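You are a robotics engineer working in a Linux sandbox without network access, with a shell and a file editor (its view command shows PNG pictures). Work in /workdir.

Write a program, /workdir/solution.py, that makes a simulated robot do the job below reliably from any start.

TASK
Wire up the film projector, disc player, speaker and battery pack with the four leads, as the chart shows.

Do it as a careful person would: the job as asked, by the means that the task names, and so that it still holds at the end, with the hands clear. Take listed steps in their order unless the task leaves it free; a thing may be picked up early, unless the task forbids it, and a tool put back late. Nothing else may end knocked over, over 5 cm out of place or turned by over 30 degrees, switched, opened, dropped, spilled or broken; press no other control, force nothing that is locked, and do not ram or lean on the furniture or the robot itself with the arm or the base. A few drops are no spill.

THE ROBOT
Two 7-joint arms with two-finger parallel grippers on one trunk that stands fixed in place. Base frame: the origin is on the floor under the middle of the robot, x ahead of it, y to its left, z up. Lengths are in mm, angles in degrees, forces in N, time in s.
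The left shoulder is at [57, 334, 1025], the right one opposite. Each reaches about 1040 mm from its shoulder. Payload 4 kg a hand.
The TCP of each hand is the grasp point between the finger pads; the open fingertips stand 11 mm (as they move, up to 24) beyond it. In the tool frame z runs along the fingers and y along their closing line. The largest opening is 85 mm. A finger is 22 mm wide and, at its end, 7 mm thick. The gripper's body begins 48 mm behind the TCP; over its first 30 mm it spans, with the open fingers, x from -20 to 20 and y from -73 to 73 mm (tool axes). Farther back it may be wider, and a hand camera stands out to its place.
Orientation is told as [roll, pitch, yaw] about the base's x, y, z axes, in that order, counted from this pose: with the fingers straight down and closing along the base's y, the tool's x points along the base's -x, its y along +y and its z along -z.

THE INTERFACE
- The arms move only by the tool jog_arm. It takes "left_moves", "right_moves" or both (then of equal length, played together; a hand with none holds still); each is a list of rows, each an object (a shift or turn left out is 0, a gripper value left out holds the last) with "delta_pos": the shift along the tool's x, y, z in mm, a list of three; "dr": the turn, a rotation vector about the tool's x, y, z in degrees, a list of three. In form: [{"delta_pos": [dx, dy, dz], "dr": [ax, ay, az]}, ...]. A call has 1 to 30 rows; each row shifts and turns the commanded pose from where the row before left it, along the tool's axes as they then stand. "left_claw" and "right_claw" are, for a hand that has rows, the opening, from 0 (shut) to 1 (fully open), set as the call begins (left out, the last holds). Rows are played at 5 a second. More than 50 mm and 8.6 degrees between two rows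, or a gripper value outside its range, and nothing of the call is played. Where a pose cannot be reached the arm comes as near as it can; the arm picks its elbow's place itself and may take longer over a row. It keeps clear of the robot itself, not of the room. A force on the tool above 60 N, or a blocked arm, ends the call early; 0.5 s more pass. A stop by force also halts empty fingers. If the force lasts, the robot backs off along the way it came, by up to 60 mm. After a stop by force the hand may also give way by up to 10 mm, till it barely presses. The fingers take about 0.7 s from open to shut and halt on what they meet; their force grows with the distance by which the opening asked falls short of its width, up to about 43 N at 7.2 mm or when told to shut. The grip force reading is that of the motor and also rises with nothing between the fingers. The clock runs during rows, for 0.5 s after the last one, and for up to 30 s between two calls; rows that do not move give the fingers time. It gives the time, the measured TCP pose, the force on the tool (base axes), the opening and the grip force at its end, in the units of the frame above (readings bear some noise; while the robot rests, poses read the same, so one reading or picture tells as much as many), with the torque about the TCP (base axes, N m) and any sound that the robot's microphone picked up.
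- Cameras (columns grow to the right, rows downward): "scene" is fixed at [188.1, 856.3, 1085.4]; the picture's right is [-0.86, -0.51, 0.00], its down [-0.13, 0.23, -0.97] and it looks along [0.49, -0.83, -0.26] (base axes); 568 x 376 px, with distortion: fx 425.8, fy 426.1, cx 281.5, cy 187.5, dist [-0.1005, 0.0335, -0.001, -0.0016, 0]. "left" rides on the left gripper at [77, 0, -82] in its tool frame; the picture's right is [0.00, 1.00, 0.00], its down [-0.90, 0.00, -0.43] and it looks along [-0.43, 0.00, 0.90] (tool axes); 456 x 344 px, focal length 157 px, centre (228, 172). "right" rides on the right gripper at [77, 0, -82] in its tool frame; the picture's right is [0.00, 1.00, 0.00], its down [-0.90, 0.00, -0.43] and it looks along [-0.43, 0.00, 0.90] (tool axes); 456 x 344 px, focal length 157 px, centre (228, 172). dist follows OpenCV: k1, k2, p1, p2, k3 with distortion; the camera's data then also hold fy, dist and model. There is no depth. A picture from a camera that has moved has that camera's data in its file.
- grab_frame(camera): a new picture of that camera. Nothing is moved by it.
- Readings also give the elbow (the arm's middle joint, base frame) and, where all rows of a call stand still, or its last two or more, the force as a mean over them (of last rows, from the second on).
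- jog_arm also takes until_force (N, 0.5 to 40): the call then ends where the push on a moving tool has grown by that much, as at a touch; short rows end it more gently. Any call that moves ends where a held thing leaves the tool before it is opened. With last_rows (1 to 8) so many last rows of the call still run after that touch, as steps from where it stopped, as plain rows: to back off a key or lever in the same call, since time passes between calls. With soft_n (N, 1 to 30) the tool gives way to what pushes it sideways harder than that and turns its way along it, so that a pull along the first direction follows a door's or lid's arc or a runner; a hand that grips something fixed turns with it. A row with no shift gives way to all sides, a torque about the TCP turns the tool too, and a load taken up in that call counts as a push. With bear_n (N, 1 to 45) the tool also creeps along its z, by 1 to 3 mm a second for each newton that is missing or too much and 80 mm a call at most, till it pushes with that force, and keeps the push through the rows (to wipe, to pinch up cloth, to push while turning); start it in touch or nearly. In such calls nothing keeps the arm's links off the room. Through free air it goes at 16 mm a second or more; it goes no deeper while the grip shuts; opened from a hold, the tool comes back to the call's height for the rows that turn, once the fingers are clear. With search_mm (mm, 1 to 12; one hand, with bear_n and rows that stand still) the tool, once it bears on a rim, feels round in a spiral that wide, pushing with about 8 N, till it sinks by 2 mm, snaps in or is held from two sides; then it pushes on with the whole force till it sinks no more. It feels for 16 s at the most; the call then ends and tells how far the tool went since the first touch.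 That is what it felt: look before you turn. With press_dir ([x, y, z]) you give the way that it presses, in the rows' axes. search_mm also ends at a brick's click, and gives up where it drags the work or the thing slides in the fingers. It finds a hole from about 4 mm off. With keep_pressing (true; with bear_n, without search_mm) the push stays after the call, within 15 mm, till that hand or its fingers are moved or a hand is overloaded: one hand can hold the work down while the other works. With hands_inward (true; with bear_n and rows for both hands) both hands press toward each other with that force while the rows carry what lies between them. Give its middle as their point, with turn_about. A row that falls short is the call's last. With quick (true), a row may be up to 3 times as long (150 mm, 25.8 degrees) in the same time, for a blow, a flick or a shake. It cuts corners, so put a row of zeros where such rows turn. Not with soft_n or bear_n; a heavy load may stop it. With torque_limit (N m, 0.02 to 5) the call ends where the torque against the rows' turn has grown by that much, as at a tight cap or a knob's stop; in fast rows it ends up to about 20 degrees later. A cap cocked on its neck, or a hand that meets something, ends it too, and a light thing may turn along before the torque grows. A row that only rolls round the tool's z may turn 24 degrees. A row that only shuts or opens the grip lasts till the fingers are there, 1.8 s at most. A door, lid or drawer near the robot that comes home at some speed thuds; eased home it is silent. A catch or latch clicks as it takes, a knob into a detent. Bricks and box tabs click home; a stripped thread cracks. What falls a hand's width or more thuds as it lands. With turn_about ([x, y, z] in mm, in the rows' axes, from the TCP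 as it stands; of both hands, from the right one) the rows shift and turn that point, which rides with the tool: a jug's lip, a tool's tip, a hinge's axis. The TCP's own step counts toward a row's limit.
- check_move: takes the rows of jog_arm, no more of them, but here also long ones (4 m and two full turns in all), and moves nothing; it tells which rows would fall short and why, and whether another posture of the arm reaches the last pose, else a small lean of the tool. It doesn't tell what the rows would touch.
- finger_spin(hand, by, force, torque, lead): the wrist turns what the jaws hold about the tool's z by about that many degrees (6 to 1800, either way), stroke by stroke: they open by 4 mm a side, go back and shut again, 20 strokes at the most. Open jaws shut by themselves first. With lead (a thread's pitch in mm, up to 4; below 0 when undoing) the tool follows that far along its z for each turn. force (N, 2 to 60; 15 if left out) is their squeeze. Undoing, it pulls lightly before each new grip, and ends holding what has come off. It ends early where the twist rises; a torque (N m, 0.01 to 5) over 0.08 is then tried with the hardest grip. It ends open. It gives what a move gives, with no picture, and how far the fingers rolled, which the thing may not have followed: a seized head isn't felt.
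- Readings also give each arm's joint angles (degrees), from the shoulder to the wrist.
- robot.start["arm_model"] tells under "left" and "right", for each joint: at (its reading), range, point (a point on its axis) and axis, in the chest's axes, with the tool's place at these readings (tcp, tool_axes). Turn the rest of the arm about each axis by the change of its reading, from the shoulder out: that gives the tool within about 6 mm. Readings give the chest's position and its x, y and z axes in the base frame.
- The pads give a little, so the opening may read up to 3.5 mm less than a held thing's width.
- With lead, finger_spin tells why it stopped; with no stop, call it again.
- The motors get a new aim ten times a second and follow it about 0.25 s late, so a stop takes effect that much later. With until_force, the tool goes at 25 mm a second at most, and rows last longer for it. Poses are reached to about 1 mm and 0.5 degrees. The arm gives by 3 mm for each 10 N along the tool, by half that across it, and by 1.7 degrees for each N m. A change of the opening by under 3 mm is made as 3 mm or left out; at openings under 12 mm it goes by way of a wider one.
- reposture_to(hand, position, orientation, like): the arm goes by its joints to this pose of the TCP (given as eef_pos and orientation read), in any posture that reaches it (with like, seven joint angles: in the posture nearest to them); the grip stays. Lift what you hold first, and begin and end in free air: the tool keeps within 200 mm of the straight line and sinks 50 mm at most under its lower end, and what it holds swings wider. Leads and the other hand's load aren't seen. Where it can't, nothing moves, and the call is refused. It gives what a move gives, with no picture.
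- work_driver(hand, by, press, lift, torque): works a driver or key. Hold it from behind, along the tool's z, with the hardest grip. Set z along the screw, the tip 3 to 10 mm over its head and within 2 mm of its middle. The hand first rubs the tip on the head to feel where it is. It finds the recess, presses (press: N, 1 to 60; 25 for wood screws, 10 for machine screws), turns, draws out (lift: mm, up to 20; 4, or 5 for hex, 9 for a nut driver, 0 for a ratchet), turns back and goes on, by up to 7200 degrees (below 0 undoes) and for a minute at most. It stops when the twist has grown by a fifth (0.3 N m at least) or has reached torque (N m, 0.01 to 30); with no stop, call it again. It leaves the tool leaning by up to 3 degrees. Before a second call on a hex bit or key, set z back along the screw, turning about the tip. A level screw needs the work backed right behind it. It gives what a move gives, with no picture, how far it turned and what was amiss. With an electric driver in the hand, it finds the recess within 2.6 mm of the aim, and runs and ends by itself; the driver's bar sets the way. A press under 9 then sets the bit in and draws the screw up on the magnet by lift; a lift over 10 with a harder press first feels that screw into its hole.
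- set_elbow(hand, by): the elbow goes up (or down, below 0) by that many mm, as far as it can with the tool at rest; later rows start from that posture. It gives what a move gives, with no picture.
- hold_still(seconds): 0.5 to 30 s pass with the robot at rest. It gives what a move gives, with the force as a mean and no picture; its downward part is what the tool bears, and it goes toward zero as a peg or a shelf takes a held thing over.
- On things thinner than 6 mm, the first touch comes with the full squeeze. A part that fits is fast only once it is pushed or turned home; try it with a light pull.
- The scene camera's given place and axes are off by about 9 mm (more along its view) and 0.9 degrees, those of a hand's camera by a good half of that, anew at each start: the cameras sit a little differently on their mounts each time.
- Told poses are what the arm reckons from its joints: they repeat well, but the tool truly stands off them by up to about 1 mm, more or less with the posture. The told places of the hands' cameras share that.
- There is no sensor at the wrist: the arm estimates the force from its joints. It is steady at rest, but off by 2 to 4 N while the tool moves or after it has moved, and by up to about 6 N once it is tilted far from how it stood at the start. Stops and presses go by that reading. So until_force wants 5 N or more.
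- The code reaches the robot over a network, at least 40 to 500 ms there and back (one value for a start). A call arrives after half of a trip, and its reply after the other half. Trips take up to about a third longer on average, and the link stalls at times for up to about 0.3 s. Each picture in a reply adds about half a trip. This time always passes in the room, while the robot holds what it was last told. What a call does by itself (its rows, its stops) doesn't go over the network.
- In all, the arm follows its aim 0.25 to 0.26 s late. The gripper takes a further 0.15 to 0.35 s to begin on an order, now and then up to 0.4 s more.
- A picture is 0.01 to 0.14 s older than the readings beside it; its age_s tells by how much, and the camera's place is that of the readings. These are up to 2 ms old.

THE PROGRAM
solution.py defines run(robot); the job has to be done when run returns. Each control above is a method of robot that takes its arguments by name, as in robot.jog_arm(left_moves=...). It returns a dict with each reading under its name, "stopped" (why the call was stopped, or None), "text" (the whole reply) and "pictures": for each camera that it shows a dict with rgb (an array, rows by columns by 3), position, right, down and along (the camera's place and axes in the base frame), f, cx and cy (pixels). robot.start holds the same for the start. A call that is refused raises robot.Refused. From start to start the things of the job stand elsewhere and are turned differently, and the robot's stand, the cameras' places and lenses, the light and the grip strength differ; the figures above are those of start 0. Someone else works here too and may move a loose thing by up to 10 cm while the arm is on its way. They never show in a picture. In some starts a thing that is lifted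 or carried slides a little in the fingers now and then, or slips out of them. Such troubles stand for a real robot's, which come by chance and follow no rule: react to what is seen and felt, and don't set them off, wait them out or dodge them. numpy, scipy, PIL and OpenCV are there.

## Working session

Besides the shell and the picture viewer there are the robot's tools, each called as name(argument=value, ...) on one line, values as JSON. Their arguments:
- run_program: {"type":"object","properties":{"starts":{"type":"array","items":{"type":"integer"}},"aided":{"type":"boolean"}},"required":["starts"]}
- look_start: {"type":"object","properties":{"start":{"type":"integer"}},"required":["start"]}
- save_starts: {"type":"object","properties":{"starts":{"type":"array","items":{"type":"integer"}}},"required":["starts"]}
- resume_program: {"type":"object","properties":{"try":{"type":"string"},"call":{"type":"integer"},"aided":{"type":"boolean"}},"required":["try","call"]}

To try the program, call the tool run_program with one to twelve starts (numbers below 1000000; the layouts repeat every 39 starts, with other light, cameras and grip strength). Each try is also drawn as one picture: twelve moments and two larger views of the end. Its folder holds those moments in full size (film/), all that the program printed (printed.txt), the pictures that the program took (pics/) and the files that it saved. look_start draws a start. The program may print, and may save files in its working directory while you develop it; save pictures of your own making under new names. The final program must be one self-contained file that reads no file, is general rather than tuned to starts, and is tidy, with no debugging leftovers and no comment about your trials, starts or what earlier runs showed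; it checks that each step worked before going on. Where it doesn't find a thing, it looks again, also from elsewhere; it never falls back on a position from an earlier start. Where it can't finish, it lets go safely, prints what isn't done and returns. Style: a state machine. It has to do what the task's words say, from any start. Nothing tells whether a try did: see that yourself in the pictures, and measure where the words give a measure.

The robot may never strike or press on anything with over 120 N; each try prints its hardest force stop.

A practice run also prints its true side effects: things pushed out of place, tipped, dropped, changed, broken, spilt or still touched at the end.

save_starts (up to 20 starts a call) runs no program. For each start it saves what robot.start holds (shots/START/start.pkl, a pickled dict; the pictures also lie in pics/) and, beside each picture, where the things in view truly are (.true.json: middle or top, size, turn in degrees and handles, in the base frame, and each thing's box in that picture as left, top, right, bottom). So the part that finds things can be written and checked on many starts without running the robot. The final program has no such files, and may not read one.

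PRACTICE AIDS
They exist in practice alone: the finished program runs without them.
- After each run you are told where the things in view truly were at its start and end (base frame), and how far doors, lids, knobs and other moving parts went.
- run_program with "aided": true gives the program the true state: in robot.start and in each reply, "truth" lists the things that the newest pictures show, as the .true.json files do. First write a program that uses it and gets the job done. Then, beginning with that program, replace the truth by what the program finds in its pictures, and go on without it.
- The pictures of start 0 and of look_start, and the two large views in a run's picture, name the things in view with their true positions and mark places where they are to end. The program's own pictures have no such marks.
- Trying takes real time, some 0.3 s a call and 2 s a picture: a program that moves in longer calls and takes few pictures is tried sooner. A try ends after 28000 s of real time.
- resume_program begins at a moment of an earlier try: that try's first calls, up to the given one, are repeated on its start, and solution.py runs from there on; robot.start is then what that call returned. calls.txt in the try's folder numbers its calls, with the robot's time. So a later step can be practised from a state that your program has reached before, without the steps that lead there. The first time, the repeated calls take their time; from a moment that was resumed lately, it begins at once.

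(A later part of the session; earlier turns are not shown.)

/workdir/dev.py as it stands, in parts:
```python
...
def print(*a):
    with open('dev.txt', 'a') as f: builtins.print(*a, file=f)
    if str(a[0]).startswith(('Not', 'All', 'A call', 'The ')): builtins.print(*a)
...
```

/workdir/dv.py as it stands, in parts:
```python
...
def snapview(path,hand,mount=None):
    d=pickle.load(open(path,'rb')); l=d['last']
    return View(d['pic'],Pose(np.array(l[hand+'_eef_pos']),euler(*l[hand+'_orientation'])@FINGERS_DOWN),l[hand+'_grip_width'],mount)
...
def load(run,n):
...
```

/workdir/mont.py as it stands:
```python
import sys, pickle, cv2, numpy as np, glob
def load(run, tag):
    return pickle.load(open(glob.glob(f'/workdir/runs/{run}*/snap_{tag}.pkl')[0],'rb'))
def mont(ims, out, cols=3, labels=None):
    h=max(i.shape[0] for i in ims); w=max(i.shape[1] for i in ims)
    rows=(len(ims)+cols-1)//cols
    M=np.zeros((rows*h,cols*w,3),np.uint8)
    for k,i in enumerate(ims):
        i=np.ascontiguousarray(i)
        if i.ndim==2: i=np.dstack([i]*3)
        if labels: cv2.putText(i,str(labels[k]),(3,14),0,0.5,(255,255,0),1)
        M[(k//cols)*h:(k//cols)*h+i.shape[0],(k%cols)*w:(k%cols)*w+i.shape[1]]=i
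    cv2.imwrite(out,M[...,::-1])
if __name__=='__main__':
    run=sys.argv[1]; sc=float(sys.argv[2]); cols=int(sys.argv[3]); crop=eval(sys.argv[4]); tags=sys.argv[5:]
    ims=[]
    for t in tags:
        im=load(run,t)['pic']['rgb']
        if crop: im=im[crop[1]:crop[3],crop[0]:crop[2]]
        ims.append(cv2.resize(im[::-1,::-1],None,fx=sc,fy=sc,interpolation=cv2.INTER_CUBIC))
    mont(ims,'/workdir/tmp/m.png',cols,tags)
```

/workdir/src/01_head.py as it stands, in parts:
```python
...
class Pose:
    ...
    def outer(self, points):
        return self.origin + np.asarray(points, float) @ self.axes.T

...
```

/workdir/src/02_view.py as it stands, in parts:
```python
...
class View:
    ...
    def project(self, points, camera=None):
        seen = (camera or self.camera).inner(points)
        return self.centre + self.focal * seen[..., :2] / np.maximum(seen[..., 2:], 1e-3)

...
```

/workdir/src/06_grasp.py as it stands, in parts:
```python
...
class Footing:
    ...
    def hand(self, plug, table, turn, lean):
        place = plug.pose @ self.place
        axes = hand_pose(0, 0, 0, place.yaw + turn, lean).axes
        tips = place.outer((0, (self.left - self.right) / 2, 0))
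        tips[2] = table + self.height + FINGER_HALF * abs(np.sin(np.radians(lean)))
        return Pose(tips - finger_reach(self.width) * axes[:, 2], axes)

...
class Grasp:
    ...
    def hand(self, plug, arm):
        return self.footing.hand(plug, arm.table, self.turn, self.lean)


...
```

```bash
cd /workdir && cat src/06_grasp.py dev.py
```

```text
# ---------------------------------------------------------------------------------------------
# Planning grasps
# ---------------------------------------------------------------------------------------------

TIP_GAP = 0.8                # between the shut fingertips and the table
SOCKET_LEANS = (20, 27, 33)  # the hand leans back to keep clear of the devices


class Purpose(enum.IntEnum):
    PLUG_IN = enum.auto()        # a firm grip on the plug's body
    SHIFT = enum.auto()          # a grip on its body that only serves to lay it elsewhere
    TUG = enum.auto()            # a grip on its cord, to the same end


@dataclass(frozen=True)
class Footing:
    """Where the fingertips stand: a place in the plug's frame, and their gaps to the table and to its sides."""
    purpose: Purpose
    place: Pose
    width: float
    height: float
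    left: float
    right: float

    @property
    def opening(self):
        return self.width + self.left + self.right

    def hand(self, plug, table, turn, lean):
        place = plug.pose @ self.place
        axes = hand_pose(0, 0, 0, place.yaw + turn, lean).axes
        tips = place.outer((0, (self.left - self.right) / 2, 0))
        tips[2] = table + self.height + FINGER_HALF * abs(np.sin(np.radians(lean)))
        return Pose(tips - finger_reach(self.width) * axes[:, 2], axes)

    def blocked_area(self, plug, leads, clutter):
        """The area of other things where the fingers come down and shut."""
        half, outside = self.width / 2, FINGER_THICKNESS + 1.0
        across = np.concatenate([np.arange(half + 0.5, half + self.left + outside),
                                 -np.arange(half + 0.5, half + self.right + outside)])
        points = (plug.pose @ self.place).outer(grid(np.arange(-FINGER_HALF, FINGER_HALF + 1), across, (0,)))[None]
        points[..., 2] = leads.table + CORD / 2
        everything, thick_things = clutter
        return leads.view.sample(thick_things if self.height > CORD else everything, points).sum()


@dataclass(frozen=True)
class Grasp:
    footing: Footing
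    turn: float
    lean: float

    def hand(self, plug, arm):
        return self.footing.hand(plug, arm.table, self.turn, self.lean)


def is_crossed(plug, leads, clutter):
    """Whether a cord runs over or under the plug's body, so that it may not lie flat."""
    along = np.arange(-plug.kind.length + 3, 5)
    sides = [plug.pose.outer(grid(along, (side * (plug.kind.width / 2 + 3),), (CORD / 2 - plug.kind.height / 2,)))
             for side in (-1, 1)]
    return all(leads.view.sample(clutter[0], points[None]).sum() > 2 for points in sides)


def is_covered(plug, leads):
    """Whether another lead lies on the plug."""
    top = plug.pose.outer(grid(np.arange(-plug.kind.length - 4, -2), (-2, 0, 2), (plug.kind.height / 2,)))
    return (leads.view.sample(leads.others(plug.kind.colour), top[None]) > 0.6).sum() > 6


def free_footings(plug, leads):
    """The footings that are free of other things, the best first."""
    clutter, width = leads.clutter(apart_from=plug), plug.kind.width
    sides = ((6, 6), (3, 3), (1.2, 5), (5, 1.2), (1.5, 1.5))
    footings = []
    if not is_covered(plug, leads):
        purposes = (Purpose.SHIFT,) if is_crossed(plug, leads, clutter) else (Purpose.PLUG_IN, Purpose.SHIFT)
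        for purpose, back, gaps in itertools.product(purposes, (14.5, 18, 21, 10, 5, 27), sides):
            if purpose is Purpose.SHIFT or 14 < back < 22:
                footings.append(Footing(purpose, level_pose(-back, 0, 0), width, TIP_GAP, *gaps))
        if not plug.kind.is_round:
            footings += [Footing(Purpose.SHIFT, level_pose(-back, 0, 0), width, CORD + 0.6, 3, 3) for back in (13, 7, 20)]
    for pose, sure in leads.follow_cord(plug, 130):
        if sure < 0.5:
            break
        footings += [Footing(Purpose.TUG, plug.pose.inverse() @ pose, 9.0, TIP_GAP - 0.3, gap, gap) for gap in (4, 1.5)]
    return [footing for footing in footings if footing.blocked_area(plug, leads, clutter) < 4]


def grasps_for(plug, footings, purpose, socket, arm, bench):
    """Yields the grasps for that purpose that keep the hand clear of the devices."""
    turns, leans = ((0,), SOCKET_LEANS) if purpose is Purpose.PLUG_IN else ((0, 180), (0, 12, -12, 25, -25))
    for footing, lean, turn in itertools.product([f for f in footings if f.purpose is purpose][:10], leans, turns):
        grasp = Grasp(footing, turn, lean)
        hand = grasp.hand(plug, arm)
        home = bench.seat(socket, arm) @ plug.pose.inverse() @ hand
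        if all(bench.room(hand.plus(up * UP), footing.opening) > 3 for up in (0, 15, 30, 45, 60)) and \
                (purpose is not Purpose.PLUG_IN or bench.room(home, footing.width + 12) > 2.5):
            yield grasp


def free_spot(leads, near, front):
    """A place for a plug's middle, near a point, with room for the fingers round it."""
    xs, ys = front + np.arange(-230, -20, 2.0), near[1] + np.arange(-150, 151, 2.0)
    points = grid(xs, ys, (leads.table + CORD / 2,)).reshape(len(xs), len(ys), 3)
    taken = leads.view.sample(leads.clutter()[0], points) + 0.2 * (1 - leads.view.sample(leads.open, points))
    crowd = cv2.blur(taken, (21, 27)) + 0.5 * cv2.blur(taken, (35, 41))
    cost = 900 * crowd + np.linalg.norm(points[..., :2] - near[:2], axis=-1)
    cost[(xs > front - 60) | (xs < front - 180)] = np.inf
    return points[np.unravel_index(cost.argmin(), cost.shape)]




# ======== development only ========
import pickle, time as _time
np.set_printoptions(precision=1, suppress=True, linewidth=200)
import builtins
def print(*a):
    with open('dev.txt', 'a') as f: builtins.print(*a, file=f)
    if str(a[0]).startswith(('Not', 'All', 'A call', 'The ')): builtins.print(*a)
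DEV = {'n': 0, 'truth': [], 'job': None, 'state': ''}
def _tp(colour, near):
    c = [t for t in DEV['truth'] if t['name'] == colour + ' plug']
    if not c: return None
    return min(c, key=lambda t: np.linalg.norm(np.array(t['centre']) - near))
def _cmp(plug):
    t = _tp(plug.kind.colour, plug.middle)
    if t is None: return ''
    c = plug.pose.outer((plug.kind.pin - t['size'][2] / 2, 0, 0))
    return 'true-est %s dyaw %.0f dpitch %.0f' % ((np.array(t['centre']) - c) @ plug.pose.axes, wrap(t['yaw'] + 90 - plug.pose.yaw), 90 - t['tilt'] - plug.pose.pitch)
_look = Arm.look
def _dlook(self):
    r = self.robot.grab_frame(camera=self.name)
    DEV['truth'] = r.get('truth', []); DEV['n'] += 1
    j = DEV['job']
    pickle.dump(dict(pic=dict(r['pictures'][self.name]), hand=(self.pose.origin, self.pose.axes), opening=self.opening, mount=self.mount, table=self.table, arm=self.name,
                     truth=DEV['truth'], state=DEV['state'], faces={d.name: (*f.origin, f.yaw) for d, f in j.bench.faces.items()},
                     filled=[(s.device.name, s.label) for s in j.bench.filled]), open('v%03d.pkl' % DEV['n'], 'wb'))
    return View(r['pictures'][self.name], self.pose, self.opening, self.mount)
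Arm.look = _dlook
def _wrap(cls, name, after):
    f = getattr(cls, name)
    def g(self, *a, **k):
        r = f(self, *a, **k); after(self, r, *a); return r
    setattr(cls, name, g)
def _state(name):
    f = getattr(Job, name)
    def g(self):
        DEV['job'] = self; DEV['state'] = name
        r = f(self)
        e = self.errand
        (name in ('survey', 'calibrate', 'grip', 'push', 'lay_down', 'inspect', 'reseat', 'finish') or r.name == 'CHOOSE' and name != 'release') and print('  #%s -> %s v%d t=%.0f %s' % (name, r.name, DEV['n'], max(a.reading['t'] for a in (self.left, self.right)), e.arm.name if e and e.arm else ''))
        return r
    setattr(Job, name, g)
for _s in State:
    if _s.name != 'DONE': _state(_s.name.lower())
_wrap(Job, 'calibrate', lambda j, r: print('  #cal', [(a.mount, round(a.table, 2)) for a in (j.left, j.right)], {d.name[0]: np.array([*f.origin[:2], f.yaw]) for d, f in j.bench.faces.items()}))
_wrap(Job, 'search', lambda j, r, c: print('  #search', c, [(p.kind.name, p.middle[:2], round(p.pose.yaw), round(float(p.score), 2)) for p in r]))
def _plan(j, r):
    e = j.errand
    if e.grasp: f = e.grasp.footing; print('  #plan', e.arm.name, f.purpose.name, f.place.origin[:2], f.height, f.left, f.right, hand_place(e.grasp.hand(e.plug, e.arm))[:5])
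_wrap(Job, 'approach', _plan)
def _hold(j, r):
    e = j.errand
    print('  #hold w', e.arm.opening, e.picture and e.picture.slides(r), _cmp(Plug(e.plug.kind, e.arm.pose @ e.held)))
_wrap(Job, 'hold_picture', _hold)
def _sees(j, r, *a):
    e = j.errand; f = j.bench.faces[e.socket.device]; t = [t for t in DEV['truth'] if t['name'] == e.socket.device.name]
    tf = t and level_pose(*t[0]['centre'][:2], 740, t[0]['yaw'] + 90).moved(-t[0]['size'][1] / 2)
    print('  #sees', r, np.array([*f.origin[:2], f.yaw]), tf and np.array([*tf.origin[:2], tf.yaw]), _cmp(Plug(e.plug.kind, e.arm.pose @ e.held)))
_wrap(Job, 'sees_socket', _sees)
_press = Job.press
def _dpress(self, start, *a, **k):
    axes = self.bench.seat(self.errand.socket, self.errand.arm).axes
    arm = self.errand.arm; log = []; play = arm.play; front = self.errand.held.origin
    def p(*a, **k):
        r = play(*a, **k); log.append((*((arm.pose.outer(front) - start.outer(front)) @ axes - (2.5, 0, 0)), *(arm.force @ axes))); return r
    arm.play = p
    try: r = _press(self, start, *a, **k)
    finally: del arm.play
    log = np.array(log)
    print('  #press', self.errand.plug.kind.name, 'SNAP' if r else 'FAIL', arm.sounds, (arm.reading['stopped'] or '')[:60], 'maxF %.0f' % -log[:, 3].min(), 'lat', abs(log[:, 4:]).max(0), 'off', abs(log[:, 1:3]).max(0), ' '.join('%.1f:%.0f' % (l[0], -l[3]) for l in log))
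    return r
Job.press = _dpress
def _moved(arm, r, *goals):
    if not r: print('  #MOVE SHORT', arm.name, hand_place(goals[-1]), hand_place(arm.pose), arm.force, (arm.reading['stopped'] or '')[:100])
_wrap(Arm, 'move', _moved)
def _seated(j, r, arm, socket):
    print('  #seated', socket, 'v%d' % DEV['n'], r and (j.bench.seat(socket, arm).inner(r.pose.origin), round(float(r.score), 2), _cmp(r)))
_wrap(Job, 'seated_plug', _seated)
```

```bash
cd /workdir && cat src/07_job.py
```

```text
# ---------------------------------------------------------------------------------------------
# The job
# ---------------------------------------------------------------------------------------------


class State(enum.Enum):
    SURVEY = enum.auto()         # find the devices
    CALIBRATE = enum.auto()      # find how the cameras sit on the hands
    CHOOSE = enum.auto()         # find the next plug
    APPROACH = enum.auto()       # look at it closely and plan the grasp
    GRIP = enum.auto()
    SIGHT = enum.auto()          # carry it to its socket and line it up
    PUSH = enum.auto()
    RELEASE = enum.auto()
    LAY_DOWN = enum.auto()       # put it where it can be taken well
    INSPECT = enum.auto()        # look whether each plug sits in its socket
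    RESEAT = enum.auto()         # press home one that stands out
    FINISH = enum.auto()
    DONE = enum.auto()


@dataclass
class Errand:
    """One plug on its way to one socket."""
    plug: Plug
    socket: Socket
    arm: Arm = None
    grasp: Grasp = None
    from_above: LeadView = None
    held: Pose = None            # the plug in the tool frame
    picture: HoldPicture = None  # taken just after the grip
    misses: int = 0              # pushes that were off the socket's hole
    pushes: int = 0


class Job:
    LEAD_ORDER = ("red", "green", "blue", "white")
    MOST_ERRANDS = 36
    CARRY_HEIGHT = 62.0
    PUSH_FORCE = 46.0
    PUSH_HEIGHTS = (0.0, -1.6, 1.6, -3.2)            # over the socket's middle, after so many misses

    def __init__(self, robot):
        self.robot = robot
        self.left, self.right = Arm(robot, "left"), Arm(robot, "right")
        self.bench = Bench()
        self.errand = None
        self.errands = 0
        self.setbacks = collections.Counter()        # by lead
        self.last_seen = {}                          # by lead: the y of its loose plugs
        self.duds = []                               # what looked like plugs from afar, but not from near
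        self.reseated = set()

    def run(self):
        state = State.SURVEY
        while state is not State.DONE:
            try:
                state = getattr(self, state.name.lower())()
            except self.robot.Refused as refusal:
                print(f"A call was refused: {refusal}")
                state = State.DONE if state is State.FINISH else State.FINISH

    # ----- getting about

    def other(self, arm):
        return self.right if arm is self.left else self.left

    def arms_for(self, y):
        """Both arms, the one that is better placed for work at y first."""
        return (self.left, self.right) if y > 0 else (self.right, self.left)

    def way(self, arm, start, goal):
        """Goals that lead from start to goal round the devices."""
        least = min(8.0, self.bench.room(start, arm.opening) - 1, self.bench.room(goal, arm.opening) - 1)
        for back, up in ((0, 0), (0, 50), (50, 30), (50, 100), (110, 60), (0, 200), (110, 200)):
            shift = np.array([-back, 0, up])
            goals = [start.plus(shift), goal.plus(shift), goal] if back or up else [goal]
            poses = [pose for a, b in itertools.pairwise([start, *goals]) for pose in arm.line(a, b, 15, 10)]
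            if all(self.bench.room(pose, arm.opening) > least for pose in poses):
                break
        return goals

    def travel(self, arm, goal, **options):
        other = self.other(arm)
        if arm.side * (goal.origin[1] - other.aim.origin[1]) < 400:
            self.park(other)
        return arm.move(*self.way(arm, arm.aim, goal), **options)

    def park(self, arm):
        goal = hand_pose(420, arm.side * 560, arm.table + 250)
        if np.linalg.norm(arm.aim.origin - goal.origin) > 10:
            arm.move(*self.way(arm, arm.aim, goal), step=48)

    def look_from(self, arm, hand, **options):
        self.travel(arm, hand, **options)
        return arm.look()

    def look_down(self, arm, x, y, heights):
        """Looks at a place from as steeply above as the devices allow."""
        for up, ahead in itertools.product(heights, (40, 15, -10, -40, -80)):
            hand = hand_pose(x + ahead, y, arm.table + up)
            if self.bench.room(hand, 40) > 12 and (ahead > -20 or up == heights[-1]):
                break
        return self.look_from(arm, hand, opening=40)

    def facing(self, arm, device, back, left, up, yaw, lean):
        """A hand that looks at a point of a device's face from that far back, and clear of the others."""
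        face = self.bench.face(device, arm)
        hand = hand_pose(*face.outer((0, left, up)), yaw, lean).plus(euler(0, 0, yaw) @ (-back, 0, 0))
        while self.bench.room(hand, arm.opening) < 20:
            hand = hand.plus((-10, 0, 0))
        return hand

    # ----- the devices

    def survey(self):
        first_look = {self.left: (BATTERY, PLAYER), self.right: (SPEAKER, PROJECTOR)}
        for attempt, (x, y, z, lean) in enumerate(((500, 270, 930, 28), (490, 150, 920, 32), (490, 390, 920, 32),
                                                   (490, 0, 950, 28), (430, 270, 980, 25))):
            for arm in (self.left, self.right):
                missing = [d for d in (DEVICES if attempt else first_look[arm]) if d not in self.bench.faces]
                if missing:
                    view = self.look_from(arm, hand_pose(x, arm.side * y, z, 0, lean))
                    self.spot_devices(view, missing)
                    self.confirm_devices(arm, [d for d in missing if d in self.bench.faces])
            if len(self.bench.faces) == len(DEVICES):
                return State.CALIBRATE
        print("Not found:", ", ".join(d.name for d in DEVICES if d not in self.bench.faces))
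        return State.FINISH

    def spot_devices(self, view, devices):
        for device in devices:
            y = view.camera.origin[1]
            places = grid(span(590, 850, 7), span(y - 420, y + 420, 5), (TABLE_GUESS,), (-4, 4))
            for known, face in self.bench.faces.items():
                beside = abs(places[:, 1] - face.origin[1]) > (known.width + device.width) / 2
                places = places[beside & (abs(places[:, 0] - face.origin[0]) < 120)]
            if len(places):
                face, score = search_face(view, device, places)
                if score > 0.6:
                    self.bench.faces[device] = face

    def confirm_devices(self, arm, devices):
        """Forgets those whose sockets don't show from near."""
        for device in devices:
            if not self.locate(arm, device, least=max(1, len(device.sockets) - 1)):
                del self.bench.faces[device]

    def locate(self, arm, device, least=1, **options):
        """Measures a device anew by its empty sockets, from elsewhere if need be."""
        sockets = self.bench.empty(device)
        middle = np.mean([socket.offset for socket in sockets])
        for back, left, up, yaw in ((100, 0, 115, 0), (90, 45, 100, 15), (90, -45, 100, -15)):
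            view = self.look_from(arm, self.facing(arm, device, back, middle + left, up, yaw, 35), **options)
            face = self.bench.face(device, arm)
            for reach in (0, 110):
                if reach:
                    places = np.array([*face.origin, 0]) + grid(span(-reach, reach, 6), span(-reach, reach, 5), (0,), (-8, 0, 8))
                    face, _ = search_face(view, device, places)
                found, seen = refine_face(view, device, sockets, face, reach=22)
                _, likeness = search_face(view, device, np.array([[*found.origin, found.yaw]]))
                if len(seen) >= least and likeness > 0.5:
                    self.bench.faces[device] = found
                    return True
        return False

    def calibrate(self):
        stands = ((90, 120, 0, 35), (75, 90, -25, 30), (75, 90, 25, 30), (60, 110, 0, 45), (60, 62, 0, 10), (45, 56, 0, 20))
        for arm, device, lefts in ((self.right, PROJECTOR, (0, -125, 60)), (self.left, BATTERY, (0, 120, -110))):
            sightings, error = [], np.inf
            for left, (back, up, yaw, lean) in itertools.product(lefts, stands):
                view = self.look_from(arm, self.facing(arm, device, back, left, up, yaw, lean))
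                for near in DEVICES:
                    face = self.bench.face(near, arm)
                    if abs(face.origin[1] - view.hand.origin[1]) < near.width / 2 + 130:
                        holes = find_holes(view, self.bench.empty(near), face, reach=22 if error > 1.5 else 12)
                        sightings += [(view, socket, pixel) for socket, pixel in holes.items()]
                if len(sightings) > 3:
                    arm.mount, arm.table, faces, error = calibrate(sightings, self.bench.faces)
                    counts = collections.Counter(socket.device for _, socket, _ in sightings)
                    self.bench.faces.update({d: face for d, face in faces.items() if counts[d] > 3})
                if error < 0.45:
                    break
            if error > 1.5:
                print(f"The {arm.name} camera could not be calibrated.")
                return State.FINISH
        return State.CHOOSE

    # ----- from the table into the fingers

    def open_sockets(self, colour):
        return [socket for socket in CHART[colour] if socket not in self.bench.filled]

    def choose(self):
        self.errand = None
        leads = [colour for colour in self.LEAD_ORDER if self.open_sockets(colour)]
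        if not leads:
            return State.INSPECT
        self.errands += 1
        if self.errands > self.MOST_ERRANDS:
            return State.FINISH
        colour = min(leads, key=lambda c: (self.setbacks[c] // 2, len(self.open_sockets(c))))
        errands = self.errands_for(colour, self.search(colour))
        if not errands:
            print(f"No loose {colour} plug is in sight.")
            self.setbacks[colour] += 1 if self.duds else 2
            self.duds = []
            return State.INSPECT
        self.errand = errands[self.setbacks[colour] % len(errands)]
        return State.APPROACH

    def search(self, colour):
        """The loose plugs of a lead, looked for from one place after the other."""
        sockets, front = self.open_sockets(colour), self.bench.front
        row = [face.origin[1] for face in self.bench.faces.values()]
        likely = self.last_seen.get(colour) or [np.mean([self.bench.seat(s, self.left).origin[1] for s in CHART[colour]])]
        ys = [*likely, *sorted(span(min(row) - 120, max(row) + 160, 230), key=lambda y: abs(y - likely[0]))]
        plugs = []
        for (back, lean), y in itertools.product(((145, 10), (45, 0), (220, 0)), ys):
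            arm = self.arms_for(y)[0]
            leads = self.bench.leads_in(self.look_from(arm, hand_pose(front - back, y, arm.table + 150, 0, lean)), arm)
            found = find_plugs(leads, {socket.kind for socket in sockets},
                               front + np.arange(-340, 70, 2.0), y + np.arange(-270, 271, 2.0))
            plugs = distinct(plugs + [plug for plug in found if not any(plug.is_like(dud) for dud in self.duds)])
            if len(plugs) >= len(sockets):
                break
        plugs = sorted(plugs[:len(sockets)], key=lambda plug: -plug.middle[1])
        self.last_seen[colour] = [np.mean([plug.middle[1] for plug in plugs])] if plugs else None
        return plugs

    def errands_for(self, colour, plugs):
        """Pairs the plugs, given from left to right, with sockets; the best errand first."""
        seats = {socket: self.bench.seat(socket, self.left).origin for socket in self.open_sockets(colour)}
        if len(plugs) == len(seats) and len({socket.kind for socket in seats}) == 1:
            pairs = zip(plugs, sorted(seats, key=lambda socket: -seats[socket][1]))
        else:
            pairs = [(plug, socket) for plug in plugs for socket in seats if socket.kind is plug.kind]

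        def cost(errand):
            """A short way is best, but a plug that is carried past its mate twists the cord into a loop."""
            here, there = errand.plug.middle, seats[errand.socket]
            apart = [(there[1] - mate.middle[1]) * np.sign(here[1] - mate.middle[1])
                     for mate in plugs if mate is not errand.plug]
            return np.linalg.norm(there - here) + 5 * max(0, 60 - min(apart, default=60))

        return sorted(itertools.starmap(Errand, pairs), key=cost)

    def set_back(self, reason):
        print(f"{self.errand.socket}: {reason}")
        self.setbacks[self.errand.plug.kind.colour] += 1
        return State.CHOOSE

    def approach(self):
        errand = self.errand
        plug_y, seat_y = errand.plug.middle[1], self.bench.seat(errand.socket, self.left).origin[1]
        arms = [arm for arm in self.arms_for((plug_y + seat_y) / 2 + 1.5 * errand.plug.pose.yaw) if arm.side * plug_y > -260]
        errand.arm = arms[0]
        if not self.look_closely():
            self.duds.append(errand.plug)
            return self.set_back("the plug isn't where it seemed to be")
        footings = free_footings(errand.plug, errand.from_above)
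        for purpose, arm in itertools.product(Purpose, arms):
            if purpose is Purpose.PLUG_IN and arm.side * seat_y < -220:
                continue
            grasps = grasps_for(errand.plug, footings, purpose, errand.socket, arm, self.bench)
            for grasp in itertools.islice(grasps, 3 if purpose is Purpose.PLUG_IN else 8):
                hand = grasp.hand(errand.plug, arm)
                end = self.bench.seat(errand.socket, arm) if purpose is Purpose.PLUG_IN else level_pose(*errand.plug.pose.origin)
                if arm.can_reach([hand, end @ errand.plug.pose.inverse() @ hand]):
                    errand.arm, errand.grasp = arm, grasp
                    return State.GRIP
        return self.set_back("there is no room for the fingers at the plug")

    def look_closely(self):
        """Whether the errand's plug shows from above at its place, which is then noted more exactly."""
        errand, plug = self.errand, self.errand.plug
        x, y, _ = plug.middle
        errand.from_above = self.bench.leads_in(self.look_down(errand.arm, x, y, (85, 150)), errand.arm)
        kinds = {socket.kind for socket in CHART[plug.kind.colour]}
        for found in find_plugs(errand.from_above, kinds, x + np.arange(-70, 71, 2.0), y + np.arange(-70, 71, 2.0)):
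            if found.kind is plug.kind and np.linalg.norm(found.middle - plug.middle) < 13:
                errand.plug = found
                return True
        return False

    def grip(self):
        errand, arm, footing = self.errand, self.errand.arm, self.errand.grasp.footing
        view = self.look_from(arm, errand.grasp.hand(errand.plug, arm).plus(48 * UP), opening=footing.opening)
        if footing.purpose is not Purpose.TUG:
            lying = errand.plug.pose.plus((arm.table - errand.from_above.table) * UP)
            plug = fit_plug(self.bench.leads_in(view, arm), replace(errand.plug, pose=lying), (4, 4, 6))
            if plug.score < 0.55 or np.linalg.norm(plug.middle - errand.plug.middle) > 7:
                self.duds.append(errand.plug)
                return self.set_back("the plug isn't where it seemed to be")
            errand.plug = plug
        hand = errand.grasp.hand(errand.plug, arm)
        arm.move(hand.plus(14 * UP), step=18)
        arm.settle(hand.plus(14 * UP))
        arm.play([arm.aim.plus(-7 * UP), arm.aim.plus(-14 * UP)])
        trouble = "the fingers came down on something"
        if arm.force[2] < 12 and abs(arm.pose.origin[2] - hand.origin[2]) < 2.5:
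            arm.set_opening(0)
            trouble = None if self.still_holds() else f"the fingers shut to {arm.opening} mm"
        if trouble:
            arm.set_opening(footing.opening)
            arm.move(hand.plus(self.CARRY_HEIGHT * UP))
            return self.set_back(trouble)
        errand.held = hand.plus(arm.pose.origin - hand.origin).inverse() @ errand.plug.pose
        self.duds = []
        if footing.purpose is not Purpose.PLUG_IN:
            return State.LAY_DOWN
        self.note_hold()
        arm.move(hand.plus(self.CARRY_HEIGHT * UP), step=16)
        return State.SIGHT

    def note_hold(self):
        """Notes how the plug lies in the fingers, which have centred it and lined it up."""
        errand, hand = self.errand, self.errand.arm.pose
        ahead = np.cross(hand.axes[:, 1], UP)
        origin = hand.outer(hand.inner(errand.plug.pose.origin) * (1, 0, 1))
        errand.held = hand.inverse() @ Pose(origin, np.stack([ahead, hand.axes[:, 1], np.cross(ahead, hand.axes[:, 1])], 1))
        errand.picture = self.hold_picture()

    def hold_picture(self):
        arm = self.errand.arm
        return HoldPicture(self.bench.leads_in(arm.look(), arm), Plug(self.errand.plug.kind, arm.pose @ self.errand.held))

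    def still_holds(self):
        footing, opening = self.errand.grasp.footing, self.errand.arm.opening
        return 1.5 < opening < footing.width if footing.purpose is Purpose.TUG else abs(opening - footing.width) < 1.8

    # ----- from the fingers into the socket

    def holding(self, gap, left=0.0, up=0.0, pitch=0.0):
        """The hand's pose with the pin's end that far before its socket."""
        errand = self.errand
        pose = self.bench.seat(errand.socket, errand.arm).moved(-gap - errand.plug.kind.pin, left, up)
        return pose.turned((0, pitch, 0)) @ errand.held.inverse()

    def sight(self):
        errand, arm, socket = self.errand, self.errand.arm, self.errand.socket
        aside = np.copysign(46 + 1.4 * socket.kind.width, self.bench.seat(socket, arm).inner(arm.pose.origin)[1])
        self.travel(arm, self.holding(66, aside, 20, pitch=20), step=25)
        if not self.still_holds():
            return self.dropped()
        if abs(errand.picture.slides(self.hold_picture())).max() > (2.5 if errand.pushes else 4.5):
            print(f"{socket}: the plug has slid in the fingers")
            return State.LAY_DOWN
        if not (self.sees_socket(self.holding(50, aside, 34, pitch=-5), 26, 3.0) or self.locate(arm, socket.device, step=25)):
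            print(f"{socket}: the socket doesn't show")
            return State.LAY_DOWN
        self.sees_socket(self.holding(16), 5, 2.5)
        return State.PUSH if self.still_holds() else self.dropped()

    def sees_socket(self, hand, reach, border):
        """Looks from there for the errand's socket, and notes where its device stands."""
        arm, socket = self.errand.arm, self.errand.socket
        view = self.look_from(arm, hand, step=25)
        face, seen = refine_face(view, socket.device, self.bench.empty(socket.device),
                                 self.bench.face(socket.device, arm), reach, border)
        if socket in seen:
            self.bench.faces[socket.device] = face
        return socket in seen

    def let_go(self):
        self.errand.arm.set_opening(self.errand.grasp.footing.width + 12)
        self.errand.held = None

    def dropped(self):
        arm = self.errand.arm
        self.last_seen[self.errand.plug.kind.colour] = [arm.pose.origin[1]]
        self.let_go()
        arm.move(arm.aim.plus((-10, 0, 30)))
        return self.set_back("the plug has slipped out of the fingers")

    def push(self):
        errand, arm = self.errand, self.errand.arm
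        start = self.holding(2.5, up=self.PUSH_HEIGHTS[errand.misses])
        arm.move(start, step=8)
        arm.settle(start)
        snapped = self.press(start, 2.5)
        self.ease_off()
        if snapped:
            return State.RELEASE
        depth = self.bench.seat(errand.socket, arm).inner(arm.pose.outer(errand.held.origin))[0] + errand.plug.kind.pin
        arm.move(self.holding(14), step=6)
        if not self.still_holds():
            return self.dropped()
        print(f"{errand.socket}: the plug stopped after {depth:.1f} mm")
        errand.misses += depth < 2.5 or errand.pushes > 0        # else the device may only have slid back
        errand.pushes += 1
        return State.SIGHT if errand.misses < len(self.PUSH_HEIGHTS) else State.LAY_DOWN

    def press(self, start, gap):
        """Pushes the plug on step by step, keeping the yielding arm in line. Gives whether it snapped home."""
        errand, arm = self.errand, self.errand.arm
        axes, front = self.bench.seat(errand.socket, arm).axes, errand.held.origin
        arm.sounds, steps = "", []
        while len(steps) < 32:
            off, force = (arm.pose.outer(front) - start.outer(front)) @ axes, arm.force @ axes
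            depth, push = off[0] - gap, -force[0]
            stuck = any(depth - then < 0.5 and push - before > 12 for then, before in steps)
            if "snap" in arm.sounds or push > self.PUSH_FORCE or np.hypot(*force[1:]) > 16 or \
                    (stuck and (depth < 2.5 or not errand.pushes)):
                break
            steps.append((depth, push))
            aim = arm.aim.plus(axes @ (3.0, *(0.15 * force[1:] - 0.7 * off[1:])))
            straight = aim.turned(0.4 * arm.pose.turn_to(start))
            if not arm.play([straight.plus(aim.outer(front) - straight.outer(front))] * 2):
                break
        return "snap" in arm.sounds

    def ease_off(self):
        """Takes the load off the arm and leaves the hand where it is."""
        arm = self.errand.arm
        arm.play(arm.route([arm.pose], step=8))

    def release(self):
        errand, arm, socket = self.errand, self.errand.arm, self.errand.socket
        seat = self.bench.seat(socket, arm)
        given = seat.inner(arm.pose.outer(errand.held.origin))[0]
        if given > 1.5:
            self.bench.faces[socket.device] = self.bench.faces[socket.device].moved(given)
        self.let_go()
        arm.move(arm.aim.plus(seat.axes @ (-4, 0, 25)), arm.aim.plus(seat.axes @ (-20, 0, 60)), step=30)
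        self.bench.filled.add(socket)
        print(f"{socket}: plugged in")
        return State.CHOOSE

    def lay_down(self):
        self.put_down()
        return self.set_back("the plug is laid down to be taken anew")

    def put_down(self):
        """Lays the held plug on a free spot on the way to its socket, pointing ahead."""
        errand, arm, footing = self.errand, self.errand.arm, self.errand.grasp.footing
        kind = errand.plug.kind
        leads = self.bench.leads_in(arm.look(), arm) if footing.purpose is Purpose.PLUG_IN else errand.from_above
        here = Plug(kind, arm.pose @ errand.held).middle
        onward = self.bench.seat(errand.socket, arm).outer((-100, 0, 0)) - here
        spot = free_spot(leads, here + onward * min(0.5, 50 / np.linalg.norm(onward)), self.bench.front)
        hand = level_pose(*spot[:2], arm.table + kind.height / 2).moved(kind.length / 2) @ errand.held.inverse()
        tips = hand.outer(grid((-FINGER_HALF, FINGER_HALF), (0,), (finger_reach(footing.width),)))
        hand = hand.plus(max(1.0, arm.table + 2.0 - tips[:, 2].min()) * UP)
        while self.bench.room(hand, footing.width + 12) < 6:
            hand = hand.plus((-8, 0, 0))
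        if footing.purpose is Purpose.TUG and is_covered(errand.plug, leads):
            arm.move(arm.aim.plus(3 * UP), arm.aim.plus(3 * UP - 35 * errand.plug.pose.axes[:, 0]), step=8)
        if footing.purpose is not Purpose.PLUG_IN:
            arm.move(arm.aim.plus(self.CARRY_HEIGHT * UP), step=16)
        self.travel(arm, hand.plus(self.CARRY_HEIGHT * UP), step=22)
        arm.move(hand.plus(14 * UP), step=16)
        arm.move(hand, step=5, until_force=8)
        self.let_go()
        arm.move(hand.plus(self.CARRY_HEIGHT * UP), step=30)
        self.last_seen[kind.colour] = [spot[1]]

    # ----- the end

    def inspect(self):
        for socket in sorted(itertools.chain(*CHART.values()), key=lambda s: self.bench.seat(s, self.left).origin[1]):
            arm = self.arms_for(self.bench.seat(socket, self.left).origin[1])[0]
            plug = self.seated_plug(arm, socket)
            if plug:
                self.bench.filled.add(socket)
                if self.bench.seat(socket, arm).inner(plug.pose.origin)[0] < -3.5 and socket not in self.reseated:
                    self.errand = Errand(plug, socket, arm)
                    return State.RESEAT
            elif socket in self.bench.filled and self.shows_hole(arm, socket):
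                print(f"{socket}: the plug has come out")
                self.bench.filled.remove(socket)
                self.reseated.discard(socket)
        return State.CHOOSE if any(self.open_sockets(colour) for colour in CHART) else State.FINISH

    def seated_plug(self, arm, socket):
        """The plug that shows in the socket from above, or None."""
        expected = Plug(socket.kind, self.bench.seat(socket, arm))
        view = self.look_down(arm, *expected.middle[:2], (150,))
        plug = fit_plug(self.bench.leads_in(view, arm, with_plugs=False), expected, (10, 2, 2))
        along, aside, _ = expected.pose.inner(plug.pose.origin)
        in_line = abs(aside) < 3.5 and abs(wrap(plug.pose.yaw - expected.pose.yaw)) < 10
        return plug if plug.score > 0.6 and in_line and -socket.kind.pin < along < 4 else None

    def shows_hole(self, arm, socket):
        views = (self.look_from(arm, self.facing(arm, socket.device, 90, socket.offset + left, 115, 0, 35), opening=85)
                 for left in (0, 40, -40))
        return any(find_holes(view, [socket], self.bench.face(socket.device, arm), reach=14) for view in views)

    def reseat(self):
        errand, arm, kind = self.errand, self.errand.arm, self.errand.plug.kind
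        print(f"{errand.socket}: the plug stands out")
        self.reseated.add(errand.socket)
        footing = Footing(Purpose.PLUG_IN, level_pose(-16, 0, 0), kind.width, SOCKET_HEIGHT - kind.height / 2, 6, 6)
        hands = {lean: footing.hand(errand.plug, arm.table, 0, lean) for lean in SOCKET_LEANS}
        lean = max(hands, key=lambda lean: self.bench.room(hands[lean].plus(40 * UP), footing.opening))
        self.travel(arm, hands[lean].plus((-10, 0, 50)), opening=footing.opening)
        arm.move(hands[lean], step=10)
        arm.set_opening(0)
        errand.grasp, errand.held, errand.pushes = Grasp(footing, 0, lean), arm.pose.inverse() @ errand.plug.pose, 1
        self.press(arm.pose, -3.0)
        self.ease_off()
        return State.RELEASE

    def finish(self):
        if self.errand and self.errand.held:
            self.put_down()
        for arm in (self.left, self.right):
            self.park(arm)
        missing = [str(socket) for sockets in CHART.values() for socket in sockets if socket not in self.bench.filled]
        print("Not plugged in: " + "; ".join(missing) if missing else "All four leads are plugged in.")
        return State.DONE


def run(robot):
    Job(robot).run()
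```

```bash
cd /workdir && ls -t *.py | head -40; ls runs; cat dv.py; for f in $(ls -t t*.py | head -8); do echo "== $f"; wc -l $f; done; cat pstat.py
```

```text
t20.py
t19.py
t18.py
t17.py
t16.py
mkset.py
t8.py
dv.py
t15.py
pstat.py
sum.py
lay.py
solution.py
dev.py
t14.py
t13.py
t12.py
t11.py
t10.py
t9.py
t7.py
t6.py
t5.py
t4.py
exp8.py
t3.py
t2.py
t1.py
exp7.py
exp6.py
exp5.py
exp4.py
geo.py
ba0.py
exp3.py
base.py
exp2.py
mont.py
exp1.py
003_start0
004_start0
005_start0
006_start0
007_start0
008_start0
009_start1
009_start12
009_start16
009_start18
009_start19
009_start23
009_start28
009_start32
009_start35
009_start38
009_start4
009_start7
010_start0
011_start0
012_start0
012_start19
012_start23
012_start4
013_start1
013_start12
013_start16
013_start18
013_start19
013_start23
013_start28
013_start32
013_start35
013_start38
013_start4
013_start7
import glob, pickle, json, time
src=''.join(open(f).read() for f in sorted(glob.glob('/workdir/src/0[1-9]*.py')))
exec(compile(src,'src','exec'))
from mont import mont
np.set_printoptions(precision=2,suppress=True,linewidth=160)
def snapview(path,hand,mount=None):
    d=pickle.load(open(path,'rb')); l=d['last']
    return View(d['pic'],Pose(np.array(l[hand+'_eef_pos']),euler(*l[hand+'_orientation'])@FINGERS_DOWN),l[hand+'_grip_width'],mount)
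S9=(1,4,7,12,16,18,19,23,28,32,35,38)
def tface(d,T):
    t=T[d.name]; yaw=t['yaw']+90
    return level_pose(*t['centre'][:2],740,yaw).moved(-t['size'][1]/2)
def dsolids(T,m=8):
    return [tface(d,T).outer(grid((-m,160),(-d.width/2-m,d.width/2+m),(0,d.height+m))) for d in DEVICES if d.name in T]
def tplugs(T):
    out=[]
    for k,t in T.items():
        if isinstance(k,tuple):
            kind=[q for q in KINDS if q.width==t['size'][0] and k[0].startswith(q.colour)][0]
            out.append(Plug(kind,level_pose(*t['centre'],t['yaw']+90).moved(t['size'][2]/2-kind.pin)))
    return out
def draw(v,plugs,sc=2,im=None):
    im=cv2.resize(np.clip(v.rgb if im is None else im,0,255).astype(np.uint8),None,fx=sc,fy=sc,interpolation=cv2.INTER_CUBIC)
    for p in plugs:
        for s in p.solids():
            cv2.polylines(im,[cv2.convexHull(np.round(((v.project(s)+.5)*sc-.5)*16).astype(np.int32))],True,(255,0,255),1,cv2.LINE_AA,4)
    return np.ascontiguousarray(im[::-1,::-1])
def shareim(L):
    return sum(L.shares[c][...,None]*np.array(rgb) for c,rgb in dict(white=(255,255,255),blue=(40,80,255),red=(255,0,0),green=(0,255,0)).items())*(0.35+0.65*L.open[...,None])
def load(run,n):
    d=pickle.load(open(f'/workdir/runs/{run}'+'/v%03d.pkl'%n,'rb'))
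    v=View(d['pic'],Pose(*d['hand']),d['opening'],d['mount'])
    b=Bench(); b.faces={q:level_pose(*d['faces'][q.name]) for q in DEVICES if q.name in d['faces']}
    b.filled={s for s in SOCKETS if (s.device.name,s.label) in d['filled']}
    class A: table=d['table']
    d['v']=v; d['bench']=b; d['A']=A
    d['T']={(t['name'] if 'plug' not in t['name'] else (t['name'],tuple(t['centre']))):t for t in d['truth']}
    return d
def crop(v,im,point,sc,r=(40,50)):
    u,w=v.project(point); H,W=v.rgb.shape[:2]; u=int((W-1-u)*sc); w=int((H-1-w)*sc)
    im=np.pad(im,((r[1]*sc,)*2,(r[0]*sc,)*2,(0,0)))
    return im[max(w,0):max(w,0)+2*r[1]*sc,max(u,0):max(u,0)+2*r[0]*sc]
== t20.py
7 t20.py
== t19.py
12 t19.py
== t18.py
8 t18.py
== t17.py
24 t17.py
== t16.py
27 t16.py
== t8.py
9 t8.py
== t15.py
12 t15.py
== t14.py
8 t14.py
import glob,sys,re,collections,numpy as np
num=r'-?\d+\.?\d*'
for f in sorted(glob.glob(f'runs/{sys.argv[1]}_start*/dev.txt')):
    L=open(f).read().splitlines(); out={'left':[],'right':[]}; arm=None; fresh=False; errs=[]
    for l in L:
        if '#plan' in l: arm=l.split()[1]; fresh=True; errs=[]
        if '#sees' in l:
            v=[float(x) for x in re.findall(num,l)]
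            if len(v)>=11: errs.append((v[1]-v[4],v[7],v[8],v[10]))
        if '#press' in l and fresh and errs:
            fresh=False; e=np.array(errs)
            if len(out[arm])<6: out[arm].append('%s%s%+.1f'%(l.split()[1].replace('USB-','')[0],'.' if 'SNAP' in l else 'X',e[-1,0]+e[:,1].mean())+('' if abs(e[:,3].mean())<2 else 'p%d'%e[:,3].mean()))
    print(f.split('/')[1][4:].ljust(8),'L',' '.join(out['left']).ljust(50),'R',' '.join(out['right']))
```

```bash
cd /workdir && python3 pstat.py 013; cat t9.py; cat t14.py; cat t13.py | head -40; cat > t21.py <<'E'
from dv import *
for run in sorted(glob.glob('runs/013_start*')):
    r=run.split('/')[1]; out=[]
    for f in sorted(glob.glob(run+'/v*.pkl'))[:60]:
        d=pickle.load(open(f,'rb'))
        out.append((int(f[-7:-4]),d['arm'][0],d['state'][:3],round(d['opening'])))
    print(r,[o for o in out if o[2] in('cal',)][-1], [o for o in out if o[3]<25][:3])
E
python3 t21.py; grep -h '#cal ' runs/013_start*/dev.txt | cut -c1-200
```

```text
start1   L b.-0.7 H.-0.3 C.-0.7                               R b.-1.4 j.-1.0 j.-0.6 H.-0.9
start12  L H.+1.1p5 H.+1.5 A.+0.9 C.+0.9p-4                   R b.+0.1 b.+0.1 j.+1.1 j.+0.2
start16  L H.+1.1 A.+1.1 C.-0.1                               R b.+1.1p-3 b.+0.8 j.+1.0 j.+1.4 H.+1.0
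start18  L HX+2.4 C.-0.2 A.+1.6                               R b.-0.2 b.-0.4 jX-0.5p-2 j.-0.1 H.-0.3 j.+0.3
start19  L bX+0.4 b.+0.1 H.+0.9 A.+0.4 C.+0.1                 R b.+0.4 j.+1.2 j.+0.8 H.+0.3
start23  L H.+0.6 AX+2.2p4 CX+2.6 C.+1.6 b.+2.8               R b.+1.0 j.+0.6 j.+1.0 H.+1.1
start28  L b.+2.7 H.+1.3 HX+2.8 HX+1.5p2 CX+1.7 AX+3.0        R b.-0.0 j.+0.5 j.+0.8p-4
start32  L H.-0.9 C.-1.5 A.-0.2                               R b.-0.7 b.-0.2p6 j.-0.6 j.-1.4 H.-0.4
start35  L H.+0.6p3 A.-0.9 C.-0.5                             R b.-0.8 b.-1.3 j.-1.3 j.-0.9p4 HX-2.2
start38  L H.+0.5 C.+0.1 A.+0.8                               R b.+1.3 b.+1.8 j.+1.9 j.+0.9p-3 H.+1.5p-2
start4   L b.+1.3 H.+2.1 AX+3.3 AX+3.0p4                      R b.+0.2p5 j.-0.6 j.+0.7 H.+0.2
start7   L H.+1.2 A.+1.2p2 C.+0.8                             R bX+2.8 b.+2.8 j.+2.0 j.+2.4 HX+3.0 HX+2.7
from dv import *
import sys
run=sys.argv[1]; ns=[int(a) for a in sys.argv[2:]]
ims=[]
for n in ns:
    d=load(run,n); im=draw(d['v'],[],sc=1 if len(ns)>4 else 2)
    cv2.putText(im,str(n),(5,20),0,0.7,(255,255,0),2)
    ims.append(im)
cols=3 if len(ns)>4 else 2
while len(ims)%cols: ims.append(0*ims[0])
from PIL import Image
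Image.fromarray(np.vstack([np.hstack(ims[i:i+cols]) for i in range(0,len(ims),cols)])).save('tmp/m.png')
from dv import *
run='012_start0'
for n in (61,62,63,64):
    d=load(run,n); v=d['v']; b=d['bench']
    face=b.face(PROJECTOR,d['A']); S=b.empty(PROJECTOR)
    holes=find_holes(v,S,face,26,3.0)
    found,seen=refine_face(v,PROJECTOR,S,face,26,3.0)
    print(n,d['state'],np.round(hand_place(v.hand)),[s.label for s in holes],[s.label for s in seen],found.origin,round(found.yaw,1),search_face(v,PROJECTOR,np.array([[*found.origin,found.yaw]]))[1], [HoleMap(v,face,s.offset,s.kind,6,3.0).likeness.max() for s in S])
from dv import *
import sys
run=sys.argv[1]; col=sys.argv[2]
ims=[]
for n in map(int,sys.argv[3:]):
    d=load(run,n); v=d['v']; L=d['bench'].leads_in(v,d['A']); front=d['bench'].front; y=v.hand.origin[1]
    kinds={s.kind for s in CHART[col]}
    ps=find_plugs(L,kinds,front + np.arange(-340, 70, 2.0), y + np.arange(-270, 271, 2.0))
    print(n,[(p.kind.name,np.round(p.middle[:2]).tolist(),round(p.pose.yaw),round(float(p.score),2)) for p in ps], 'true',[(np.round(p.middle).tolist(),round(p.pose.yaw)) for p in tplugs(d['T']) if p.kind.colour==col])
    ims+= [draw(v,ps,1),draw(v,[],1,shareim(L))]
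mont(ims,'tmp/m.png',4 if len(ims)>4 else 2)
013_start1 (28, 'l', 'cal', 85) [(31, 'l', 'gri', 24), (32, 'l', 'gri', 12), (33, 'l', 'sig', 12)]
013_start12 (23, 'l', 'cal', 85) [(26, 'r', 'gri', 24), (27, 'r', 'gri', 12), (28, 'r', 'sig', 12)]
013_start16 (26, 'l', 'cal', 85) [(29, 'r', 'gri', 24), (30, 'r', 'gri', 12), (31, 'r', 'sig', 12)]
013_start18 (29, 'l', 'cal', 85) [(32, 'r', 'gri', 24), (33, 'r', 'gri', 12), (34, 'r', 'sig', 12)]
013_start19 (30, 'l', 'cal', 85) [(33, 'l', 'gri', 24), (34, 'l', 'gri', 12), (35, 'l', 'sig', 12)]
013_start23 (24, 'l', 'cal', 85) [(27, 'l', 'gri', 12), (30, 'r', 'gri', 24), (31, 'r', 'gri', 12)]
013_start28 (42, 'l', 'cal', 85) [(45, 'l', 'gri', 24), (46, 'l', 'gri', 12), (47, 'l', 'sig', 12)]
013_start32 (42, 'l', 'cal', 85) [(45, 'r', 'gri', 24), (46, 'r', 'gri', 12), (47, 'r', 'sig', 12)]
013_start35 (26, 'l', 'cal', 85) [(29, 'r', 'gri', 24), (30, 'r', 'gri', 12), (31, 'r', 'sig', 12)]
013_start38 (26, 'l', 'cal', 85) [(29, 'r', 'gri', 24), (30, 'r', 'gri', 12), (31, 'r', 'sig', 12)]
013_start4 (24, 'l', 'cal', 85) [(27, 'l', 'gri', 24), (28, 'l', 'gri', 12), (29, 'l', 'sig', 12)]
013_start7 (26, 'l', 'cal', 85) [(29, 'r', 'gri', 24), (30, 'r', 'gri', 12), (31, 'r', 'sig', 12)]
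  #cal [(array([ 0.5,  5.9,  0.1, -0.1, -0.4,  0.4]), np.float64(740.48)), (array([-4.8, -1.9,  4.6, -0.3, -0.4,  0.2]), np.float64(741.32))] {'b': array([663.5, 126.9,   0.8]), 'd': array([678.8, 319
  #cal [(array([ 9.2, -3.1, -1.1, -0.3, -0.4,  0.2]), np.float64(741.0)), (array([-4.1, -1.4,  9.5,  0.1,  0.3,  0.5]), np.float64(739.93))] {'b': array([679.8, 131.2,   0. ]), 'd': array([679.5, 321.
  #cal [(array([ 2.4, -4.3, -0.6, -0.7,  0.2, -0.1]), np.float64(739.68)), (array([ 1.7,  6.5, -3.1,  0.1, -0.5,  0.2]), np.float64(741.32))] {'b': array([705.1,  22.7,   3.8]), 'd': array([729.5, 219
  #cal [(array([-5.2,  0.1, -7.3,  0. , -0.2,  0.5]), np.float64(740.34)), (array([  1.4,  -3.6, -13.4,  -0.3,   0.1,  -0. ]), np.float64(742.76))] {'b': array([708.4,  32.8,  -0.1]), 'd': array([717.
  #cal [(array([1.1, 1.5, 7.4, 0.1, 0.1, 0.5]), np.float64(740.33)), (array([ -1.2,  -0.5, -10.3,  -0.7,  -0.9,   0.5]), np.float64(743.08))] {'b': array([680.3, 130.9,   0. ]), 'd': array([680.2, 320
  #cal [(array([ 2.7,  6.8, -8.6,  0.1,  0.2,  0.6]), np.float64(740.76)), (array([-4.7, -3.5, -2.2,  0.3,  0.1,  0.3]), np.float64(740.54))] {'b': array([680.3, 131.5,  -0. ]), 'd': array([670.4, 321
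  #cal [(array([-2.6,  1. , -0.9, -0.2, -0.3, -0.3]), np.float64(742.17)), (array([ 0.5, -5.4,  5.4, -0.2, -0.5,  0. ]), np.float64(738.95))] {'b': array([731.8, 231.3,  -0.3]), 'd': array([731.9, 422
  #cal [(array([ -0.5,  -2.5, -13.4,  -0.6,  -0.1,  -0.5]), np.float64(741.3)), (array([ 7.5, -5. , 11. ,  0.2, -0.2, -0.3]), np.float64(740.6))] {'b': array([679.9, 130. ,   0. ]), 'd': array([679.5,
  #cal [(array([-0.9,  0.8, -5.1, -0.2, -0.2, -0.1]), np.float64(741.28)), (array([ 4.6, -0.9,  3.3,  0.2,  0.4, -0.4]), np.float64(742.57))] {'b': array([680.4, 130.4,   0.1]), 'd': array([680. , 320
  #cal [(array([ 3. , -0.9, -0.2, -0.3,  0.2, -0.5]), np.float64(739.74)), (array([ 3.9, -2.9,  8.9, -0.9, -0. , -0.2]), np.float64(740.76))] {'b': array([680.2,  29.6,  -0.3]), 'd': array([680.9, 219
  #cal [(array([ 5.8,  0.5, -0.9, -0.4,  0.3,  0.1]), np.float64(739.99)), (array([ 1.6,  5.8,  8.5, -0.7,  0.2,  0.5]), np.float64(739.85))] {'b': array([726.1, 127.5,   2.4]), 'd': array([729. , 321
  #cal [(array([-2.2, -1.3,  2.3, -0.4,  0.3, -0.3]), np.float64(739.19)), (array([ 0.6,  0.3, -7.2, -0.2,  0.2, -0.5]), np.float64(741.76))] {'b': array([729.9, 131.8,   0. ]), 'd': array([729.9, 321
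```

```bash
cd /workdir && cat > t21.py <<'E'
from dv import *
for run in sorted(glob.glob('runs/0*')):
    r=run.split('/')[1]; out=[]
    for f in sorted(glob.glob(run+'/*.pkl')):
        d=pickle.load(open(f,'rb'))
        if 'opening' in d:
            if d['opening']<8: out.append((f[-8:-4],d['arm'][0],d['state'][:3],round(d['opening'])))
        elif 'last' in d:
            for h in ('left','right'):
                if d['last'].get(h+'_grip_width',99)<8: out.append((f.split('/')[-1],h))
    if out: print(r,out[:8])
E
python3 t21.py; ls -t tmp | head
```

```text
004_start0 [('snap_side0.pkl', 'left')]
005_start0 [('snap_c0.pkl', 'right')]
m.png
det.pkl
set.pkl
m2.png
cam0R.npy
cam0L.npy
m36.png
m27.png
m18.png
m9.png
```

```bash
cd /workdir && cat > t22.py <<'E'
from dv import *
from PIL import Image
ims=[]
for p,h in (('runs/004_start0/snap_side0.pkl','left'),('runs/005_start0/snap_c0.pkl','right')):
    v=snapview(p,h); im=np.clip(v.rgb,0,255).astype(np.uint8)
    ims.append(cv2.resize(im[120:344,128:328],None,fx=3,fy=3,interpolation=cv2.INTER_CUBIC))
    print(v.project(v.hand.outer([(11,0,24),(11,0,8),(11,0,-10)])))
Image.fromarray(np.hstack(ims)).save('tmp/m.png')
E
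python3 t22.py
```

```text
[[251.92 134.24]
 [259.78 135.11]
 [269.08 136.14]]
[[227.48 188.74]
 [227.43 200.91]
 [227.35 219.12]]
```

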